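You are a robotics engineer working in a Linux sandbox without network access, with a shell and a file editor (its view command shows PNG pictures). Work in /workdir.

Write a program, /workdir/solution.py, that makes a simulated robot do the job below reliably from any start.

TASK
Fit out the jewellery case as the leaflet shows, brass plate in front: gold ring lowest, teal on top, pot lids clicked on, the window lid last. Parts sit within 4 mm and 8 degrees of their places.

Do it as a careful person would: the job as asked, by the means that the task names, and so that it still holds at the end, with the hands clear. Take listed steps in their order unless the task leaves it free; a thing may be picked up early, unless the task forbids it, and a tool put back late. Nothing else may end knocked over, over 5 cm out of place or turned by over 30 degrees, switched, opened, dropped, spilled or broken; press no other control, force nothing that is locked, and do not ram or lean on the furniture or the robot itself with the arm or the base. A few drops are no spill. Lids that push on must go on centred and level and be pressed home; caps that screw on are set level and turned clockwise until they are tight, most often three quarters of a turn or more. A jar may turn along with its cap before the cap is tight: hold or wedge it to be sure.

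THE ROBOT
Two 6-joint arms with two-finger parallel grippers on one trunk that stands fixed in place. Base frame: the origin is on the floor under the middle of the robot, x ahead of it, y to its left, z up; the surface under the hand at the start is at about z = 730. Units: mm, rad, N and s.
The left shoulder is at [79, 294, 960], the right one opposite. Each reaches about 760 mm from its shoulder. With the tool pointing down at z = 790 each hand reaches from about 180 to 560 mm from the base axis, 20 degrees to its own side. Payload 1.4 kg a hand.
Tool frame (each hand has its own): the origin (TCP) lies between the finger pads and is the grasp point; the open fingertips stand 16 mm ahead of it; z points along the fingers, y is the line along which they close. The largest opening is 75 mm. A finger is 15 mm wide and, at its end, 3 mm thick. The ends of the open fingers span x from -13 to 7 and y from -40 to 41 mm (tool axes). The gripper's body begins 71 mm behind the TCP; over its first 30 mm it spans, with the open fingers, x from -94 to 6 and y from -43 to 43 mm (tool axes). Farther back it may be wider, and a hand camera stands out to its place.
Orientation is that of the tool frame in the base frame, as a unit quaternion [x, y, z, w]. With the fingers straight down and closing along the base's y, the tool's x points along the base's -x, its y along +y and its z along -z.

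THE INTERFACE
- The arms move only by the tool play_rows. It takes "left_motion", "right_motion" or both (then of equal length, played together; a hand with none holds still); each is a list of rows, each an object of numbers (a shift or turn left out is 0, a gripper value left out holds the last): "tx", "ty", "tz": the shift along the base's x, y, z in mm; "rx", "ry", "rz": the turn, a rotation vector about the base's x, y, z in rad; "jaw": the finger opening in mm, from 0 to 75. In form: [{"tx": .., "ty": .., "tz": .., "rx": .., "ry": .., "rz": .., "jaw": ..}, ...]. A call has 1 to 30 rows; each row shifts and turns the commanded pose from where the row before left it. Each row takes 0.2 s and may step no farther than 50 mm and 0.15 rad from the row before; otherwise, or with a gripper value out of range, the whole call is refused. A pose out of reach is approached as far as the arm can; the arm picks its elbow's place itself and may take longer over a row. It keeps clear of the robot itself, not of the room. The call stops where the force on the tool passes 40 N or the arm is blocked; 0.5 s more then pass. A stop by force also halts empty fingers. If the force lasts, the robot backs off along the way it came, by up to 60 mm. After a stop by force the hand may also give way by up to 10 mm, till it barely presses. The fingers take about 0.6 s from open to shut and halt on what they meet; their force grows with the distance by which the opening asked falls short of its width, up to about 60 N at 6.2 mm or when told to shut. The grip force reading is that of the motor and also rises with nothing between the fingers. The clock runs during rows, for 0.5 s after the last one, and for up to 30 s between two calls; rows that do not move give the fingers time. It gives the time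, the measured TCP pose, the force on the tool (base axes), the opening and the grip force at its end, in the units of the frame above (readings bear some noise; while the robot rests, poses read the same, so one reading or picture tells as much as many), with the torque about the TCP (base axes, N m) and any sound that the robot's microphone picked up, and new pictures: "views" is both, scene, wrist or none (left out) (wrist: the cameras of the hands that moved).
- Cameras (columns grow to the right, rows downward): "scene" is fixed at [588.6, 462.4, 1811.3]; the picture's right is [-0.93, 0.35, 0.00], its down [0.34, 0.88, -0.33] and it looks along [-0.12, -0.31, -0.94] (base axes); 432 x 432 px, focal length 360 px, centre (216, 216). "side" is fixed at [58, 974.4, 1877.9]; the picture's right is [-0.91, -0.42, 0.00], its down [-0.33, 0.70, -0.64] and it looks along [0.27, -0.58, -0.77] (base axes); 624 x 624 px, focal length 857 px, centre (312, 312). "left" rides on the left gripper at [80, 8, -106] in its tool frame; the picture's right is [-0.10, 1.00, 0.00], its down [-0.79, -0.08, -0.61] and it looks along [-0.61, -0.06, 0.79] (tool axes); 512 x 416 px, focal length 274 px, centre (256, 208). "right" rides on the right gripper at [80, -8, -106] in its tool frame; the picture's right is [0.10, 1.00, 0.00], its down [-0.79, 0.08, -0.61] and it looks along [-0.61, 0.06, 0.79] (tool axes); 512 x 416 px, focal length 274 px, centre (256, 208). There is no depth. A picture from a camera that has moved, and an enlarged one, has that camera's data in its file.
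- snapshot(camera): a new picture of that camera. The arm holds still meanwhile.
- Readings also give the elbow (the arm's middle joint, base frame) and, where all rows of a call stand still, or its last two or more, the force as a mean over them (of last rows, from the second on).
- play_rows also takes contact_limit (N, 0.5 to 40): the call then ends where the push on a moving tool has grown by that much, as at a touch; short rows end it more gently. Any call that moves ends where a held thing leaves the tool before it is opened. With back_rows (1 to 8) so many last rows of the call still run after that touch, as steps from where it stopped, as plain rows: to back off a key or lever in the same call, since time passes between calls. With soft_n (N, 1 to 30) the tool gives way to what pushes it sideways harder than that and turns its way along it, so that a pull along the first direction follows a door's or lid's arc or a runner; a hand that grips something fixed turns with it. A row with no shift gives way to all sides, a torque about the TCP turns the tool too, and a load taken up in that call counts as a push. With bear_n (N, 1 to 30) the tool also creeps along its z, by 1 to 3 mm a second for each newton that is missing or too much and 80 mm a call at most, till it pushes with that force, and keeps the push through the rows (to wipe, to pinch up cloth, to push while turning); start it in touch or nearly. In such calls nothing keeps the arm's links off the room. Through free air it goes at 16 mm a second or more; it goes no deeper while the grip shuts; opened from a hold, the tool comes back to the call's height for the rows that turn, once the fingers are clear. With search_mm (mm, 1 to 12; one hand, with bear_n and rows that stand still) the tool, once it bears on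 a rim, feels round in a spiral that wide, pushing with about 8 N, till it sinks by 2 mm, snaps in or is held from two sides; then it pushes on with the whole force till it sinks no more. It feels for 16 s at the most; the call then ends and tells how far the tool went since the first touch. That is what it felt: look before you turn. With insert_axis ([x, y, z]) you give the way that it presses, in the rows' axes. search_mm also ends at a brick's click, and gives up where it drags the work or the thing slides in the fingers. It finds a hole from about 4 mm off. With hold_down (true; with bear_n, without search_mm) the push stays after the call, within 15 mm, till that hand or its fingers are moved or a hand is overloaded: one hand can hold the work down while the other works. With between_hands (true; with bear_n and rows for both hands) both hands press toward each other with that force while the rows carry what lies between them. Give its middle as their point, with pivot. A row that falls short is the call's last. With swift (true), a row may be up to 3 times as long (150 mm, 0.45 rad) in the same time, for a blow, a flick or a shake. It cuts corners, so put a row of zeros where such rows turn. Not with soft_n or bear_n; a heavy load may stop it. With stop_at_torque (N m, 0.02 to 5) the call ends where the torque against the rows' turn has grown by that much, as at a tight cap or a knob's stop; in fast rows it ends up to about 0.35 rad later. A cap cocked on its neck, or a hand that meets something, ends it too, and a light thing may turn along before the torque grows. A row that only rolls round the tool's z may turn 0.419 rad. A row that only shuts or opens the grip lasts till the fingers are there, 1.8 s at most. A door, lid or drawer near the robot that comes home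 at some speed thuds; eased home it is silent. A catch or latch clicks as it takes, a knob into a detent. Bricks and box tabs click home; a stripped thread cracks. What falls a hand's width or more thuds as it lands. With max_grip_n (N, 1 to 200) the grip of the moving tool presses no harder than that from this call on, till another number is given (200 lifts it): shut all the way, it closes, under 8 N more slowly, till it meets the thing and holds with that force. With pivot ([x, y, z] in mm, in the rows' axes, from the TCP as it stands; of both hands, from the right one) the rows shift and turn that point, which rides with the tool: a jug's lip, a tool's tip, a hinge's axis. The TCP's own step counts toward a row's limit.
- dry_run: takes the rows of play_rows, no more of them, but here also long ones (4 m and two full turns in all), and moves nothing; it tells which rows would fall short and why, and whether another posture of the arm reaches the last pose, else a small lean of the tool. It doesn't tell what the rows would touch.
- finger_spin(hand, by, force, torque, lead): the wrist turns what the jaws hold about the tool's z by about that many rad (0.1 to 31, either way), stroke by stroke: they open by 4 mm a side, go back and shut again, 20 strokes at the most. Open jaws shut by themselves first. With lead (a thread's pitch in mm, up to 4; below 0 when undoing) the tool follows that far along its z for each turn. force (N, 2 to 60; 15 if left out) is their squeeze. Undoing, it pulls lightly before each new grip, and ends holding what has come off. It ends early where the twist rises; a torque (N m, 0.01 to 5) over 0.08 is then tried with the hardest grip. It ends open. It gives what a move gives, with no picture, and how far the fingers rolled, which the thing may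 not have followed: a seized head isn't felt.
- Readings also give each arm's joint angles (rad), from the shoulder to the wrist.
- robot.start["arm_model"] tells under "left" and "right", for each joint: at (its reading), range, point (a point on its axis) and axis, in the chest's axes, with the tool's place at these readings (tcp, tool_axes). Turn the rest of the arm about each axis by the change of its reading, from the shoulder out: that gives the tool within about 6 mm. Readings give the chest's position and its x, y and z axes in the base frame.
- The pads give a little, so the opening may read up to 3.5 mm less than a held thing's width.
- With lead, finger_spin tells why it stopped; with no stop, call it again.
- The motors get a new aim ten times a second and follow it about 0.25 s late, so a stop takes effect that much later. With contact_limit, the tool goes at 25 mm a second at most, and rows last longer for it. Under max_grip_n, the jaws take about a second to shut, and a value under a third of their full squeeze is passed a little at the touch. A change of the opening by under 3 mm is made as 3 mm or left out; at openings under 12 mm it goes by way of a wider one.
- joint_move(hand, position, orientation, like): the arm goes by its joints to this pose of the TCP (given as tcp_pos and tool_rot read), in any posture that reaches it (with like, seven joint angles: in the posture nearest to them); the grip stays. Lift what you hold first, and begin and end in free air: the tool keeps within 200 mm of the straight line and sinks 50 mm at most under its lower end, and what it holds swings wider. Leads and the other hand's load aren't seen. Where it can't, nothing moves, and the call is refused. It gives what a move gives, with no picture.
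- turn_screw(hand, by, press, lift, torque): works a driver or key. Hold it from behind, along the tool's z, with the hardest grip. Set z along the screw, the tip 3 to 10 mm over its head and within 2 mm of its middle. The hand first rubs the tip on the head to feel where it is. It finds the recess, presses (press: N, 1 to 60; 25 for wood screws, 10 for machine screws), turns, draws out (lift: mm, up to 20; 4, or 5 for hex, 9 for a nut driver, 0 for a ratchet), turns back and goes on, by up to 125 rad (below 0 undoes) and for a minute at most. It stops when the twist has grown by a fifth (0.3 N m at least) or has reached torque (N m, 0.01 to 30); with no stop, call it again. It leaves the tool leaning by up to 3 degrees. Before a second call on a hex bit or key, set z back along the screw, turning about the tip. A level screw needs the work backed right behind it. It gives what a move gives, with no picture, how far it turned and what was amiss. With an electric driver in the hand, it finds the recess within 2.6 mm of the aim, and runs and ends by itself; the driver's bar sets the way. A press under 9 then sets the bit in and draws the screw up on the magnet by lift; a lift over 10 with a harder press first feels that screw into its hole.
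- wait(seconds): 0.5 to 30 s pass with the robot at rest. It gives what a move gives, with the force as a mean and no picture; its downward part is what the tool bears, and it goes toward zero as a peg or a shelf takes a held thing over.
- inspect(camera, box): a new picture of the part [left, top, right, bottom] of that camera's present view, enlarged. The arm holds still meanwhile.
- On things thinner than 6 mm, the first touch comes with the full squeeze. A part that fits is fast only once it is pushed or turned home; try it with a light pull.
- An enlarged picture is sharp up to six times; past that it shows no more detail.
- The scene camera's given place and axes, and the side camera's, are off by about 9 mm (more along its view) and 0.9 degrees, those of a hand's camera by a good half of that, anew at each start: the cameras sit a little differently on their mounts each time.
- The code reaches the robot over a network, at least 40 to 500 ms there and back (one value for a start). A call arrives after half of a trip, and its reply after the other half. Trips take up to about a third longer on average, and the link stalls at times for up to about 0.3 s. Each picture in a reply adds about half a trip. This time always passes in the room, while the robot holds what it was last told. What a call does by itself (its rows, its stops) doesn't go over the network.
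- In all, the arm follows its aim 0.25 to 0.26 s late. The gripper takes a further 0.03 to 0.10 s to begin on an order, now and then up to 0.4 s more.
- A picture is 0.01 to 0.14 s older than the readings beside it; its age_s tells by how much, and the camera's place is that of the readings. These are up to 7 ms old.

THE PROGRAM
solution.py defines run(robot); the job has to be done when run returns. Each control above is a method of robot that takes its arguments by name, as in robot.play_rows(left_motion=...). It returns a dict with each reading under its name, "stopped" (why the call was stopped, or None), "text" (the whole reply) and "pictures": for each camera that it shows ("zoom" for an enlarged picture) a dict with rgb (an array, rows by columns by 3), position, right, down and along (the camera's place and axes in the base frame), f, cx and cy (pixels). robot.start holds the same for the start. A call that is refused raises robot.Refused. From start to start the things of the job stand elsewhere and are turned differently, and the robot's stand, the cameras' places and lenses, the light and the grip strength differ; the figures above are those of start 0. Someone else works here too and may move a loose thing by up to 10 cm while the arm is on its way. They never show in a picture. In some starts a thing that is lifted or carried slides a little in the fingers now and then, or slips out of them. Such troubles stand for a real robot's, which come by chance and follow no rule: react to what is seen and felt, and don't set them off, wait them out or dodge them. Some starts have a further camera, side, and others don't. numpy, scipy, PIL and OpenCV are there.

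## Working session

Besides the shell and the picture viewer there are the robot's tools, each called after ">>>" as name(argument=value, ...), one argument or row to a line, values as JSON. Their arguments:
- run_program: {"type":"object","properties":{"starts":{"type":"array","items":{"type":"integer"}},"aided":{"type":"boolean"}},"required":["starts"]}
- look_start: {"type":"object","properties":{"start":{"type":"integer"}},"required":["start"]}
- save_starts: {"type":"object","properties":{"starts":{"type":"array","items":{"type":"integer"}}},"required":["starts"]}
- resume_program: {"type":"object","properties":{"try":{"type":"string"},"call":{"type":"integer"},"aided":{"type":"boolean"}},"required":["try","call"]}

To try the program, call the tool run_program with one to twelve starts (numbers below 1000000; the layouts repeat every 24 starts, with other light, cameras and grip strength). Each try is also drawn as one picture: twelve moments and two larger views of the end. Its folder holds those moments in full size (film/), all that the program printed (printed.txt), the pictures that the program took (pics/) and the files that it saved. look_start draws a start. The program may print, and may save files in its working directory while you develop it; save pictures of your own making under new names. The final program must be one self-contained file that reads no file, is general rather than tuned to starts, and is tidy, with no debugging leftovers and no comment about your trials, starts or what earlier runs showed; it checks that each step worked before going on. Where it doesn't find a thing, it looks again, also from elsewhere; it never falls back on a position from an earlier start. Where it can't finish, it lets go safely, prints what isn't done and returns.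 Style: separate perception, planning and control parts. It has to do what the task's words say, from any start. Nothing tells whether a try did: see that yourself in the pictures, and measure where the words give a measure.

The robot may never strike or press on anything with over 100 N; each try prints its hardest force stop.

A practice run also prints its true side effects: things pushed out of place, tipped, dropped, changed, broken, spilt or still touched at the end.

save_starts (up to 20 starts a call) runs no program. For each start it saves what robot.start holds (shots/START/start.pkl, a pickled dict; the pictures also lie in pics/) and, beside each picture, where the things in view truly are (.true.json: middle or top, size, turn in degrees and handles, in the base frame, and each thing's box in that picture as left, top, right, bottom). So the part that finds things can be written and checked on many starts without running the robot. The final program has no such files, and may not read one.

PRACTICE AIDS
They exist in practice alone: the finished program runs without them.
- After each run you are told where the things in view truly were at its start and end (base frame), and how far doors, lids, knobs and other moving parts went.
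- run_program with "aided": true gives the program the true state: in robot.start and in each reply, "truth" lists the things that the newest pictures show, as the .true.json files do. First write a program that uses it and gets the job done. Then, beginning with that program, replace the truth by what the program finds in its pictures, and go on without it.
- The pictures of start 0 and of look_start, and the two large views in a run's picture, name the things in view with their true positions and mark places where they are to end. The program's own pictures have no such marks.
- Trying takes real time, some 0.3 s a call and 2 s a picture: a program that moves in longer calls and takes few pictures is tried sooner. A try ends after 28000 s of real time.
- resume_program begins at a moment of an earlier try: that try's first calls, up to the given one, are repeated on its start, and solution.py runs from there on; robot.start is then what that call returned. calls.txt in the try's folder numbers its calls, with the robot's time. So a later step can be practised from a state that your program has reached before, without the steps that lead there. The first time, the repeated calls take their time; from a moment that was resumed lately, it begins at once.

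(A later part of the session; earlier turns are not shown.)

>>> run_program(
  starts=[0,1,2],
)

```text
start 0: the program ran to its end; ended at 199 s after 99 calls; force stops 0; side effects: none; picture: runs/013_start0/film.png
truly, at the start (base frame, mm): walnut jewellery case middle [539.0, 170.0, 764.0], turned -89.0 degrees; long divider middle [425.0, 448.0, 758.0], turned -89.0 degrees; short divider middle [385.0, 447.0, 758.0], turned -89.0 degrees; short divider middle [345.0, 447.0, 758.0], turned -89.0 degrees; pink ring roll middle [424.0, -281.0, 754.0], turned 137.0 degrees; pink ring roll middle [612.0, -25.0, 754.0], turned 148.0 degrees; pink ring roll middle [592.0, -152.0, 754.0], turned -84.0 degrees; blue watch pillow middle [335.0, -99.0, 754.0], turned -171.0 degrees; black ring post middle [336.0, 305.0, 758.0], turned -35.0 degrees; gold band ring middle [388.0, 141.0, 740.0], turned 149.0 degrees; silver band ring middle [381.0, 67.0, 740.0], turned -89.0 degrees; teal band ring middle [392.0, 197.0, 740.0], turned 89.0 degrees; white earring pot middle [499.0, -106.0, 752.0], turned -89.0 degrees; red earring pot middle [513.0, -181.0, 752.0], turned 179.0 degrees; green earring pot middle [498.0, -21.0, 752.0], turned -89.0 degrees; window lid middle [560.0, 450.0, 755.0], turned -89.0 degrees
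truly, at the end (base frame, mm): walnut jewellery case middle [539.0, 170.0, 764.0], turned -89.0 degrees; long divider middle [425.0, 448.0, 758.0], turned -89.0 degrees; short divider middle [385.0, 447.0, 758.0], turned -89.0 degrees; short divider middle [345.0, 447.0, 758.0], turned -89.0 degrees; pink ring roll middle [424.0, -281.0, 754.0], turned 137.0 degrees; pink ring roll middle [612.0, -25.0, 754.0], turned 148.0 degrees; pink ring roll middle [592.0, -152.0, 754.0], turned -84.0 degrees; blue watch pillow middle [335.0, -99.0, 754.0], turned -171.0 degrees; black ring post middle [336.0, 305.0, 758.0], turned -35.0 degrees; gold band ring middle [388.0, 141.0, 740.0], turned 149.0 degrees; silver band ring middle [381.0, 67.0, 740.0], turned -89.0 degrees; teal band ring middle [392.0, 197.0, 740.0], turned 89.0 degrees; white earring pot middle [499.0, -106.0, 752.0], turned -89.0 degrees; red earring pot middle [513.0, -181.0, 752.0], turned 179.0 degrees; green earring pot middle [498.0, -21.0, 752.0], turned -89.0 degrees; window lid middle [560.0, 450.0, 755.0], turned -89.0 degrees

start 1: the program ran to its end; ended at 215 s after 125 calls; force stops 0; side effects: none; picture: runs/013_start1/film.png
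truly, at the start (base frame, mm): walnut jewellery case middle [544.0, 30.0, 764.0], turned -90.0 degrees; long divider middle [435.0, 310.0, 758.0], turned -90.0 degrees; short divider middle [395.0, 310.0, 758.0], turned -90.0 degrees; short divider middle [355.0, 310.0, 758.0], turned -90.0 degrees; pink ring roll middle [609.0, -271.0, 754.0], turned 162.0 degrees; pink ring roll middle [609.0, -130.0, 754.0], turned -107.0 degrees; pink ring roll middle [693.0, -338.0, 751.0], turned 89.0 degrees; blue watch pillow middle [535.0, -424.0, 754.0], turned -108.0 degrees; black ring post middle [332.0, 129.0, 758.0], turned -153.0 degrees; gold band ring middle [372.0, 10.0, 740.0], turned -92.0 degrees; silver band ring middle [374.0, -87.0, 740.0], turned 35.0 degrees; teal band ring middle [388.0, 59.0, 740.0], turned 100.0 degrees; white earring pot middle [500.0, -245.0, 752.0], turned -90.0 degrees; red earring pot middle [500.0, -330.0, 752.0], turned -90.0 degrees; green earring pot middle [500.0, -160.0, 752.0], turned -90.0 degrees; window lid middle [570.0, 310.0, 755.0], turned -90.0 degrees
truly, at the end (base frame, mm): walnut jewellery case middle [523.0, 23.0, 764.0], turned -104.0 degrees; long divider middle [435.0, 310.0, 758.0], turned -90.0 degrees; short divider middle [395.0, 310.0, 758.0], turned -90.0 degrees; short divider middle [355.0, 310.0, 758.0], turned -90.0 degrees; pink ring roll middle [609.0, -271.0, 754.0], turned 162.0 degrees; pink ring roll middle [610.0, -131.0, 754.0], turned -107.0 degrees; pink ring roll middle [693.0, -338.0, 751.0], turned 89.0 degrees; blue watch pillow middle [535.0, -424.0, 754.0], turned -108.0 degrees; black ring post middle [332.0, 129.0, 758.0], turned -153.0 degrees; gold band ring middle [354.0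, 16.0, 740.0], turned -78.0 degrees; silver band ring middle [374.0, -87.0, 740.0], turned 35.0 degrees; teal band ring middle [368.0, 66.0, 740.0], turned 106.0 degrees; white earring pot middle [500.0, -245.0, 752.0], turned -90.0 degrees; red earring pot middle [500.0, -330.0, 752.0], turned -90.0 degrees; green earring pot middle [500.0, -160.0, 752.0], turned -90.0 degrees; window lid middle [570.0, 310.0, 755.0], turned -90.0 degrees

start 2: the program ran to its end; ended at 188 s after 98 calls; force stops 0; side effects: none; picture: runs/013_start2/film.png
truly, at the start (base frame, mm): walnut jewellery case middle [545.0, 220.0, 764.0], turned -90.0 degrees; long divider middle [435.0, 500.0, 758.0], turned -90.0 degrees; short divider middle [395.0, 500.0, 758.0], turned -90.0 degrees; short divider middle [355.0, 500.0, 758.0], turned -90.0 degrees; pink ring roll middle [333.0, -4.0, 754.0], turned -99.0 degrees; pink ring roll middle [568.0, -24.0, 754.0], turned 34.0 degrees; pink ring roll middle [316.0, -108.0, 753.0], turned 49.0 degrees; blue watch pillow middle [656.0, -55.0, 754.0], turned 56.0 degrees; black ring post middle [337.0, 347.0, 758.0], turned 86.0 degrees; gold band ring middle [386.0, 180.0, 740.0], turned -90.0 degrees; silver band ring middle [386.0, 120.0, 740.0], turned -90.0 degrees; teal band ring middle [386.0, 240.0, 740.0], turned -90.0 degrees; white earring pot middle [501.0, -55.0, 752.0], turned -90.0 degrees; red earring pot middle [501.0, -140.0, 752.0], turned -90.0 degrees; green earring pot middle [482.0, 27.0, 752.0], turned 84.0 degrees; window lid middle [570.0, 500.0, 755.0], turned -90.0 degrees
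truly, at the end (base frame, mm): walnut jewellery case middle [545.0, 220.0, 764.0], turned -90.0 degrees; long divider middle [435.0, 500.0, 758.0], turned -90.0 degrees; short divider middle [395.0, 500.0, 758.0], turned -90.0 degrees; short divider middle [355.0, 500.0, 758.0], turned -90.0 degrees; pink ring roll middle [333.0, -4.0, 754.0], turned -99.0 degrees; pink ring roll middle [568.0, -24.0, 754.0], turned 34.0 degrees; pink ring roll middle [316.0, -108.0, 753.0], turned 49.0 degrees; blue watch pillow middle [656.0, -55.0, 754.0], turned 56.0 degrees; black ring post middle [337.0, 347.0, 758.0], turned 86.0 degrees; gold band ring middle [386.0, 180.0, 740.0], turned -90.0 degrees; silver band ring middle [386.0, 120.0, 740.0], turned -90.0 degrees; teal band ring middle [386.0, 240.0, 740.0], turned -90.0 degrees; white earring pot middle [501.0, -55.0, 752.0], turned -90.0 degrees; red earring pot middle [501.0, -140.0, 752.0], turned -90.0 degrees; green earring pot middle [482.0, 27.0, 752.0], turned 84.0 degrees; window lid middle [570.0, 500.0, 755.0], turned -90.0 degrees
```

```bash
cd /workdir; cat runs/013_start0/out.txt; tail -n 3 runs/013_start[12]/out.txt
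```

```text
-0.0009320469865310432
left 0 err [  0.5 -21.2  39.6 -27.8  -0.2   1.3] fing 0.88 case 0.83 612 [  0.0   0.0  -0.7  16.1 -24.3  -0.0] [ 531.7  161.6  735.5] 2.2 0.1
left 1 err [-1.0 -0.2 21.6 -7.9 -1.2  5.1] fing 0.87 case 0.80 667 [  0.6   4.7  -2.5  11.0 -24.4   6.8] [ 529.1  164.0  735.5] 0.7 0.2
left 2 err [  3.3  13.9 -11.7   1.1   2.7   1.9] fing 0.79 case 0.81 677 [ 0.4  1.3  0.5 -5.7 -1.2 -0.4] [ 530.5  164.8  735.7] 1.0 0.3
left 3 err [ 2.0  1.0 -5.8  0.3  3.0  1.6] fing 0.82 case 0.85 548 [ 0.7  0.6 -0.5  1.4  2.5 -0.7] [ 530.5  164.7  735.4] 0.8 0.5
left 4 err [-3.8  7.0 -7.8  8.0 -5.2 -6.4] fing 0.88 case 0.77 656 [-0.9  1.8  1.0  5.8  5.7 -0.3] [ 531.1  164.8  736.9] 0.9 0.6
left 5 err [-2.1 -0.1 -5.1  3.8  2.1 -0.6] fing 0.81 case 0.78 769 [-0.8  0.3 -0.4  2.4  2.6  0.5] [ 530.8  164.7  736.9] 0.9 0.4
left 6 err [ -2.2   4.4 -13.0   8.5   1.1  -3.0] fing 0.88 case 0.84 722 [ 0.5 -0.2  1.0  1.0  1.5 -0.5] [ 530.8  164.7  737.1] 0.9 0.6
left 7 err [-0.6 -0.3 -5.7 -0.3 -3.0  2.1] fing 0.87 case 0.84 465 [ 0.9  0.2  0.5 -2.0 -0.1  3.2] [ 530.9  164.6  737.2] 0.6 0.7
[ 2.2  1.6  2.0  2.1  1.3  1.2  1.6  1.9  0.6  0.6  0.7  1.0  1.0  0.3  0.5  0.6]
[  0.0  -6.1  -5.9  41.4  18.3 -41.1] [ 0.0  0.6  0.6  6.4 -0.8 -0.0] [ 2.4  1.9  0.7  1.9  1.3  1.4] [ 1.6 -0.3  2.7  5.9 -4.3 -1.8]
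[[ 5.7 35.0 18.8 23.1 14.9 11.8]
 [ 0.3 -3.2 -3.9  0.1 -0.2 -0.2]
 [ 0.0  0.9  0.0  4.2 -0.0  0.0]
 [ 0.0 -1.4  0.0 -0.6 -0.0  0.0]]
-1.2489213164801998
right 0 err [-766.6 -376.4  599.9 -209.3   -5.0  -14.5] fing 0.85 case 0.95 97 [-12.3  -7.9 -15.8  -7.8  65.6  14.6] [ 532.0  168.4  737.1] 0.4 2.6
right 1 err [-528.7 -367.8   45.0  614.9  529.7  237.8] fing 0.83 case 0.96 74 [ 0.6 -2.0 -2.3  0.1 18.5 13.2] [ 532.4  169.6  737.1] 0.4 0.9
right 2 err [-899.4    6.4 -639.7 1135.8 -141.8  325.7] fing 0.79 case 0.95 39 [-0.9  1.3 -1.9 -4.3 27.6 35.6] [ 532.4  169.9  737.1] 0.4 1.2
right 3 err [-587.5  178.7 -712.4  959.2  377.1  971.9] fing 0.87 case 0.97 30 [-2.0 -4.0  2.3 11.7  3.2 -0.6] [ 532.3  169.5  737.1] 0.4 0.7
right 4 err [-984.3 -111.2  -55.9  437.9 -254.9  322.8] fing 0.84 case 0.98 22 [ 2.3  4.5 -2.8  8.0  2.0  0.8] [ 532.4  169.9  737.1] 0.4 1.1
right 5 err [-716.7  308.3 -941.7 1132.4  181.3 -327.4] fing 0.78 case 0.98 15 [-6.5 -6.1  5.0 -2.8  2.1  9.7] [ 532.3  169.3  737.1] 0.5 1.1
right 6 err [-1062.1   236.7  -829.4  1024.5  -346.9  -981.3] fing 0.87 case 0.39 25 [ 32.3   4.0   3.6  46.0  27.3 -10.8] [ 532.3  169.3  737.1] 0.4 1.3
right 7 err [ -992.3  -383.8   198.3   397.4  -336.0 -1505.0] fing 0.85 case 0.40 19 [22.0 -4.2  9.1 33.0 41.9 25.9] [ 532.3  169.3  737.1] 0.2 1.2
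[ 1.3  0.9  0.8  2.0  0.6  1.1  0.2  0.4  0.4  0.3  0.4  0.5  0.3  0.3]
[  4.7 -20.3  -8.7 -22.0 -12.4  -5.4] [-0.0  1.0  1.3  4.0  4.7  0.0] [ 3.2  0.3  0.9  1.2  0.4  0.6] [ 5.5  5.0  2.5 -2.8  0.8  1.9]
[[ 11.2  43.1  32.7  32.7  31.4  22.3]
 [  4.5   1.6   4.7 -10.8   1.8   3.4]
 [  0.0   3.1  -0.0   0.5  -0.0   0.0]
 [  0.0  -2.3  -0.0   1.6  -0.0   0.0]]
hover enc [ 0.0 -0.1 -0.9 -1.9  0.4  2.1] vis [ 1.0 -0.1 -1.0 -2.4 -0.8  4.2] 0.80 484
down  enc [ 0.9 -0.3 -0.5 -1.0  3.8  2.1] vis [ 0.9  0.1 -0.7 -2.1 -1.2  3.9] 0.75 558
trim 0 6.9 enc [ 1.8 -0.8 -0.3 -1.2 -0.0 -4.5] vis [ 1.9 -0.2 -0.3 -1.2 -5.7 -1.1] 0.75 548
trim 1 3.8 enc [-0.3 -0.3 -1.1  0.4  9.0 -4.3] vis [ 0.1  0.2 -0.8 -0.3  3.9 -2.2] 0.76 553
sink  enc [-0.7 -0.1 -1.1  1.1  9.9 -4.0] vis [-0.7  0.2 -1.5  2.0  3.1 -0.3] 0.77 570
hover enc [-0.2 -0.9  0.7 -1.9 -1.8 -1.1] vis [ 0.3  1.0  1.0 -1.7  2.7 -6.0] 0.90 295
down  enc [-0.3 -1.0  1.0 -2.4 -1.8 -1.4] vis [ 0.7 -0.5  0.8  5.5 -6.2  4.0] 0.78 465
trim 1 5.5 enc [-1.1 -0.2  0.7  3.6  1.0 -8.9] vis [-0.1  0.2  0.3 10.1 -2.0 -2.0] 0.78 483
trim 1 0.0 enc [-1.1 -0.2  0.7  3.6  1.0 -8.9] vis [-0.1  0.2  0.3 10.1 -2.0 -2.0] 0.78 483
sink  enc [-1.1 -0.3  0.1  3.7  2.6 -8.5] vis [ 0.1  0.2 -0.6 11.1  0.3 -1.9] 0.78 508
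hover enc [ 0.6 -0.4 -1.1  5.3  2.4  0.0] vis [ 1.3  0.2 -2.0  7.0  2.2 -2.7] 0.78 675
down  enc [-0.4 -1.0 -0.1 -0.9  2.7 -2.8] vis [-0.5 -0.1 -0.8  0.5  5.7 -6.0] 0.83 515
trim 1 6.9 enc [-0.3 -1.1 -0.3 -2.0  2.2 -0.4] vis [-0.9  0.2 -1.0  1.1  7.4 -5.2] 0.83 523
trim 1 2.3 enc [ 0.5 -1.2  0.0 -3.5 -1.3  2.8] vis [ 0.3 -0.5 -0.5 -3.2  2.1 -1.3] 0.83 512
sink  enc [ 0.7 -1.4 -1.0 -4.5 -3.0  2.8] vis [ 0.7 -0.7 -1.0 -4.1 -1.3 -1.3] 0.80 502
hover enc [ 0.1  0.7 -1.6 -2.5  2.7 -0.7] vis [ 0.1  1.2 -1.8 -0.2  1.8 -3.0] 0.84 560
down  enc [-0.2  0.8 -1.3  2.4  0.8  0.2] vis [ 0.4  2.1 -1.3  5.2  0.6 -1.0] 0.83 617
trim 0 7.0 enc [  0.1  -2.0  -0.7 -14.9   1.6   0.6] vis [  0.6  -0.5  -0.8 -10.8   1.1  -0.5] 0.82 626
trim 1 6.9 enc [ -0.5  -1.4  -1.0 -12.4   4.1   1.4] vis [ 0.1 -0.4 -0.8 -9.0  3.7 -0.0] 0.82 617
sink  enc [ -0.9  -1.2  -3.6 -10.3   8.4   1.4] vis [-0.5 -0.1 -4.0 -6.4  9.0 -1.2] 0.80 523
hover enc [ 0.2 -0.9 -0.0 -0.4 -4.7 -4.6] vis [ 0.3 -1.2 -0.9 -3.7 -7.4 -8.1] 0.79 756
down  enc [ 0.3 -1.0 -1.0 -0.4  2.7 -2.8] vis [-0.7 -1.4 -0.4  0.0  5.3 -1.5] 0.80 551
trim 1 3.9 enc [ 0.8  0.2 -0.8  6.6  0.1 -1.3] vis [ 0.1 -0.0 -0.3  7.9  1.8 -0.9] 0.80 536
trim 1 0.0 enc [ 0.8  0.2 -0.8  6.6  0.1 -1.3] vis [ 0.1 -0.0 -0.3  7.9  1.8 -0.9] 0.80 536
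sink  enc [-0.6  0.4 -2.2  6.9  2.6 -1.3] vis [-1.2  0.2 -1.7  7.9  2.9 -0.7] 0.79 528
hover enc [-0.4  0.7 -0.7 -1.5  1.6 -0.8] vis [-1.2  0.7 -0.5  1.3  2.7  0.2] 0.82 448
down  enc [ 0.4  0.3  0.3  0.4  2.7 -1.1] vis [ 0.5  0.8 -0.5 -0.1  0.6 -3.8] 0.78 497
trim 1 5.4 enc [ 0.1 -0.3  0.2 -4.7  4.6  3.7] vis [-0.4 -0.1 -0.9 -7.0  5.0  1.0] 0.79 499
trim 1 2.2 enc [ 0.6 -0.4  0.4 -5.0  2.1  3.7] vis [ 1.0 -0.2 -0.3 -7.0  1.4  1.0] 0.79 489
sink  enc [-0.7 -0.2 -2.7 -4.4  7.9  3.6] vis [-0.5 -0.0 -3.1 -6.9  6.8  0.7] 0.79 536
[[ 5.4 33.1 20.5 23.5 14.2 11.8]
 [ 0.4 -7.5 -2.3  0.3 -0.3 -0.1]
 [ 0.0  1.7  0.0  4.0 -0.0  0.0]
 [ 0.0 -0.7  0.0 -0.5 -0.0  0.0]]
227.06140279769897 198.4
==> runs/013_start1/out.txt <==
 [  0.0   1.2   0.0   3.3  -0.0   0.0]
 [  0.0   1.0  -0.0  15.1  -0.0   0.0]]
271.4190261363983 215.2

==> runs/013_start2/out.txt <==
 [ 0.0  2.2 -0.0 -1.2  0.0  0.0]
 [ 0.0 -0.9  0.0  3.5 -0.0  0.0]]
221.6749358177185 187.4
```

```bash
cd /workdir && ls && wc -l src/*.py dev/*.py && cat dev/mk.sh && cat src/00_base.py src/10_shapes.py src/12_things.py
```

```text
__pycache__
dev
exp
pics
runs
shots
solution.py
src
start0
tmp
   91 src/00_base.py
  179 src/10_shapes.py
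   27 src/12_things.py
  105 src/20_arm.py
  102 src/22_calib.py
  139 src/30_view.py
   21 src/40_survey.py
   42 src/50_plan.py
  126 src/60_hand.py
   19 dev/fing.py
   34 dev/fing2.py
   48 dev/lib.py
   46 dev/t1.py
  979 total
#!/bin/bash
cd /workdir; (cat src/*.py; echo; echo "import time,pickle"; echo "np.set_printoptions(precision=1,suppress=True,linewidth=220,floatmode='fixed',sign=' ')"; cat "$@") > solution.py; python -m py_compile solution.py
"""Fit out the jewellery case as its leaflet shows.

Lengths are in mm and angles in rad; poses are 4 x 4 matrices in the base frame.
The parts of the program, in order: geometry, models of the things and of the arms,
perception, planning, control, and the job itself.
"""
import itertools
from collections import namedtuple

import cv2
import numpy as np
from scipy.ndimage import gaussian_filter1d
from scipy.optimize import least_squares
from scipy.spatial.transform import Rotation


class Trouble(Exception):
    """A step did not work out."""


# ============================================================================ geometry

X, Y, Z = np.eye(3)
DEG = np.pi / 180
norm = np.linalg.norm


def frame(rotation=np.eye(3), origin=(0, 0, 0)):
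    pose = np.eye(4)
    pose[:3, :3], pose[:3, 3] = rotation, origin
    return pose


def shift(vector):
    return frame(origin=vector)


def turn(vector, about=(0, 0, 0)):
    """The motion that turns by a rotation vector about a point."""
    rotation = Rotation.from_rotvec(vector).as_matrix()
    return frame(rotation, about - rotation @ about)


def inverse(pose):
    return frame(pose[:3, :3].T, -pose[:3, :3].T @ pose[:3, 3])


def apply(pose, points):
    return np.asarray(points) @ pose[:3, :3].T + pose[:3, 3]


def nudged(pose, step):
    """The pose shifted by step[:3] and turned about its own origin by step[3:]."""
    return shift(step[:3]) @ turn(step[3:], pose[:3, 3]) @ pose


def difference(goal, pose):
    """The step for which nudged(pose, step) is the goal."""
    spin = Rotation.from_matrix(goal[:3, :3] @ pose[:3, :3].T).as_rotvec()
    return np.r_[goal[:3, 3] - pose[:3, 3], spin]


def unit(vectors):
    return vectors / (norm(vectors, axis=-1, keepdims=True) + 1e-12)


def wrap(angle, period=2 * np.pi):
    return (angle + period / 2) % period - period / 2


def yaw_of(pose):
    return np.arctan2(pose[1, 0] - pose[0, 1], pose[0, 0] + pose[1, 1])


def tilt_of(pose):
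    return np.arccos(np.clip(pose[2, 2], -1, 1))


def standing(x, y, z, yaw=0.0):
    return shift([x, y, z]) @ turn(Z * yaw)


def grid(*axes):
    return np.stack(np.meshgrid(*axes, indexing='ij'), -1).reshape(-1, len(axes))


def span(half, step):
    """Evenly spaced values from -half to half that include zero."""
    count = int(half / step + 1e-6)
    return np.arange(-count, count + 1) * step


# ============================================================================ models of the things

class Shape:
    """A rigid shape with its origin in the middle of its foot.

    Its solid is a union of rounded blocks and of tubes about z. What a camera can see of it is
    listed as ridges: points along a line, the line's direction, and the radius with which the
    surface curves round that line (zero for a sharp edge).
    """

    STEP = 2.0

    def __init__(self):
        self.blocks, self.tubes = [], []
        self.ridges = np.zeros((0, 7))

    def _add(self, points, tangents, radius):
        points, tangents = np.broadcast_arrays(np.atleast_2d(points), np.atleast_2d(tangents))
        self.ridges = np.vstack([self.ridges, np.c_[points, unit(tangents), np.full(len(points), radius)]])
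        return self

    def line(self, *corners, radius=0.0):
        for a, b in itertools.pairwise(np.array(corners, float)):
            count = max(1, int(norm(b - a) / self.STEP))
            self._add(a + np.outer(np.arange(count) + 0.5, b - a) / count, b - a, radius)
        return self

    def arc(self, centre, size, first=X, second=Y, angle=2 * np.pi, radius=0.0):
        count = max(8, int(size * angle / self.STEP * 1.5))
        angles = (np.arange(count)[:, None] + 0.5) * angle / count
        return self._add(centre + size * (np.cos(angles) * first + np.sin(angles) * second),
                         np.cos(angles) * second - np.sin(angles) * first, radius)

    def circle(self, size, z, radius=0.0):
        return self.arc(Z * z, size, radius=radius)

    def ball(self, centre, radius):
        return self._add(centre, grid(*[span(1, 1)] * 3)[14:], radius)

    def rectangle(self, x, y, z):
        return self.line((-x, -y, z), (x, -y, z), (x, y, z), (-x, y, z), (-x, -y, z))

    def block(self, low, high, radius=0.0, edges=False):
        low, high = np.minimum(low, high) + radius, np.maximum(low, high) - radius
        self.blocks.append(((low + high) / 2, (high - low) / 2, radius))
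        if edges:
            corners = grid(*zip(low, high))
            for a, b in itertools.combinations(corners, 2):
                if np.count_nonzero(a - b) == 1:
                    self.line(a, b, radius=radius)
            for corner in corners if radius else ():
                self.ball(corner, radius)
        return self

    def tube(self, inner, outer, bottom, top):
        self.tubes.append((inner or -outer, outer, bottom, top))
        return self.line(Z * bottom, Z * top, radius=outer)

    def bounds(self):
        corners = [centre + sign * (half + radius) for centre, half, radius in self.blocks for sign in (-1, 1)]
        corners += [corner for _, r, low, high in self.tubes for corner in ((-r, -r, low), (r, r, high))]
        return np.min(corners, axis=0, initial=np.inf), np.max(corners, axis=0, initial=-np.inf)

    def hides(self, points, eye):
        """Which points the solid hides from an eye."""
        if self.tubes or any(radius for _, _, radius in self.blocks):
            return _ray_depth(self, points, eye) < -0.25
        hidden = np.zeros(len(points), bool)
        for centre, half, _ in self.blocks:
            enter, leave = _crossing(points, eye, centre - half + 0.1, centre + half - 0.1)
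            hidden |= enter < leave
        return hidden

    def distance(self, points):
        """Signed distance of points from the solid."""
        nearest = np.full(points.shape[:-1], np.inf)
        for centre, half, radius in self.blocks:
            nearest = np.minimum(nearest, _box_distance(np.abs(points - centre) - half) - radius)
        if self.tubes:
            flat = np.stack([norm(points[..., :2], axis=-1), points[..., 2]], -1)
            for inner, outer, bottom, top in self.tubes:
                beyond = np.maximum((inner, bottom) - flat, flat - (outer, top))
                nearest = np.minimum(nearest, _box_distance(beyond))
        return nearest


def _box_distance(beyond):
    outside = np.maximum(beyond, 0)
    return np.sqrt(np.einsum('...i,...i', outside, outside)) + np.minimum(beyond.max(-1), 0)


def _crossing(points, eye, low, high):
    """At what shares of the way from each point to the eye that way enters and leaves a box."""
    way = eye - points + 1e-9
    a, b = (low - points) / way, (high - points) / way
    return np.minimum(a, b).max(-1, initial=0), np.maximum(a, b).min(-1, initial=1)


def _ray_depth(shape, points, eye):
    """The least signed distance from a shape on the way from each point to the eye."""
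    low, high = shape.bounds()
    enter, leave = _crossing(points, eye, low - 1, high + 1)
    depth, near = np.full(len(points), np.inf), enter < leave
    shares = enter[near, None] + (leave - enter)[near, None] * np.linspace(0, 1, 32) ** 1.5
    depth[near] = shape.distance(points[near, None] + shares[..., None] * (eye - points[near, None])).min(-1)
    return depth


class Body:
    """A shape at a pose."""

    def __init__(self, shape, pose):
        self.shape, self.pose = shape, pose
        self.low, self.high = shape.bounds()

    def hides(self, points, eye):
        back = inverse(self.pose)
        return self.shape.hides(apply(back, points), apply(back, eye))

    def distance(self, points, within):
        """Signed distance of points from the body; exact only for those that are within a margin."""
        local = apply(inverse(self.pose), points)
        near = ((local > self.low - within) & (local < self.high + within)).all(-1)
        out = np.full(near.shape, float(within))
        out[near] = np.minimum(self.shape.distance(local[near]), within)
        return out


class Gripper:
    """The hand at one opening, in the tool frame."""

    # Along a finger: z, x of its back edge, and its inner and outer face beyond half the opening.
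    PROFILE = np.array([[-71, -94, 2.7, 26], [-54, -94, 2.7, 25.5], [-50, -80, 2.5, 23.8], [-38, -57, 1.9, 18.7],
                        [-28, -42.8, 1.4, 14.5], [-16, -32.7, 0.8, 9.5], [-9, -26.8, 0.45, 7.05],
                        [-2, -20.85, 0.1, 5.95], [8, -12.7, 0, 4.15], [15.8, -5.2, 0, 2.75]])
    FRONT, TIP = 6.0, 15.8

    def __init__(self, gap):
        self.gap = gap

    def bounds(self):
        return np.array([-94, -66, -150]), np.array([self.FRONT, 66, self.TIP])

    def hides(self, points, eye):
        return _ray_depth(self, points, eye) < 1.0

    def distance(self, points):
        x, y, z = np.moveaxis(points, -1, 0)
        back, inner, outer = (np.interp(z, self.PROFILE[:, 0], column) for column in self.PROFILE.T[1:])
        side = np.abs(y) - self.gap / 2
        fingers = np.max([x - self.FRONT, back - x, z - self.TIP, -72 - z, inner - side, side - outer], axis=0)
        housing = np.max([x - self.FRONT, -94 - x, z + 53, np.abs(y) - 45], axis=0)
        return np.minimum(fingers, housing)

    def edges(self):
        """The edges of the open fingers that the hand's own camera sees."""
        shape = Shape()
        z, back, inner, outer = self.PROFILE[3:].T
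        for sign in (1, -1):
            def y(beyond):
                return sign * (self.gap / 2 + beyond)
            shape.line(*zip(np.full(len(z), self.FRONT), y(outer), z), (self.FRONT, y(0), self.TIP),
                       *list(zip(back, y(inner), z))[:0:-1])
            shape.line((self.FRONT, y(0.2), 0), (self.FRONT, y(2.75), -38))
        return shape

    def skin(self):
        """Points that cover the hand, its camera and the wrist."""
        z = np.r_[np.arange(self.TIP, -20, -4), np.arange(-22, -72, -8)]
        back, inner, outer = (np.interp(z, self.PROFILE[:, 0], column) for column in self.PROFILE.T[1:])
        points = [np.c_[self.FRONT + share * (back - self.FRONT), sign * (self.gap / 2 + face), z]
                  for share in (0, 0.25, 0.5, 0.75, 1) for face in (inner, outer) for sign in (1, -1)]
        points.append(grid(np.linspace(-94, self.FRONT, 6), span(45, 15), [-54, -90]))
        points.append(grid([-75, -44, -13], [-30, 0, 30], [-130, -180, -230, -270]))
        points.append(grid([20, 45], [-12, 12], [-112]))
        points.append(grid([70, 85, 100], [-22, 0, 22], [-100, -115, -132]))
        return np.vstack(points)


# The case frame: x away from the brass plate, y to the left, z up from the underside.
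INNER_X, INNER_Y, FLOOR, RIB_TOP, RIM = 77.0, 112.0, 6.0, 34.0, 55.7
CROSSING, CELL_X, CELL_Y = 38.17, 39.75, 76.33
POT_SEATS = [(-CELL_X, CELL_Y), (-CELL_X, 0), (-CELL_X, -CELL_Y)]
POST_SEAT = (CELL_X, 0)


def _case():
    shape = Shape().rectangle(85, 120, 0).rectangle(85, 120, RIM)
    shape.rectangle(INNER_X, INNER_Y, FLOOR).rectangle(INNER_X, INNER_Y, RIM)
    shape.block((-85, -120, 0), (85, 120, FLOOR))
    for sign in (1, -1):
        shape.block((sign * INNER_X, -120, 0), (sign * 85, 120, RIM))
        shape.block((-85, sign * INNER_Y, 0), (85, sign * 120, RIM))
        for side in (1, -1):
            shape.line((side * 85, sign * 120, 0), (side * 85, sign * 120, RIM))
            shape.block((side * 3.1, sign * (INNER_Y - 3), 0), (side * 6.1, sign * INNER_Y, RIB_TOP))
            for y in (CROSSING, -CROSSING):
                shape.block((sign * (INNER_X - 3), y + side * 3.1, 0), (sign * INNER_X, y + side * 6.1, RIB_TOP))
    for seat in [*POT_SEATS, POST_SEAT]:
        shape.arc(np.r_[seat, 7.6], 24.4, radius=1.4)
    return shape


CASE = _case()
```

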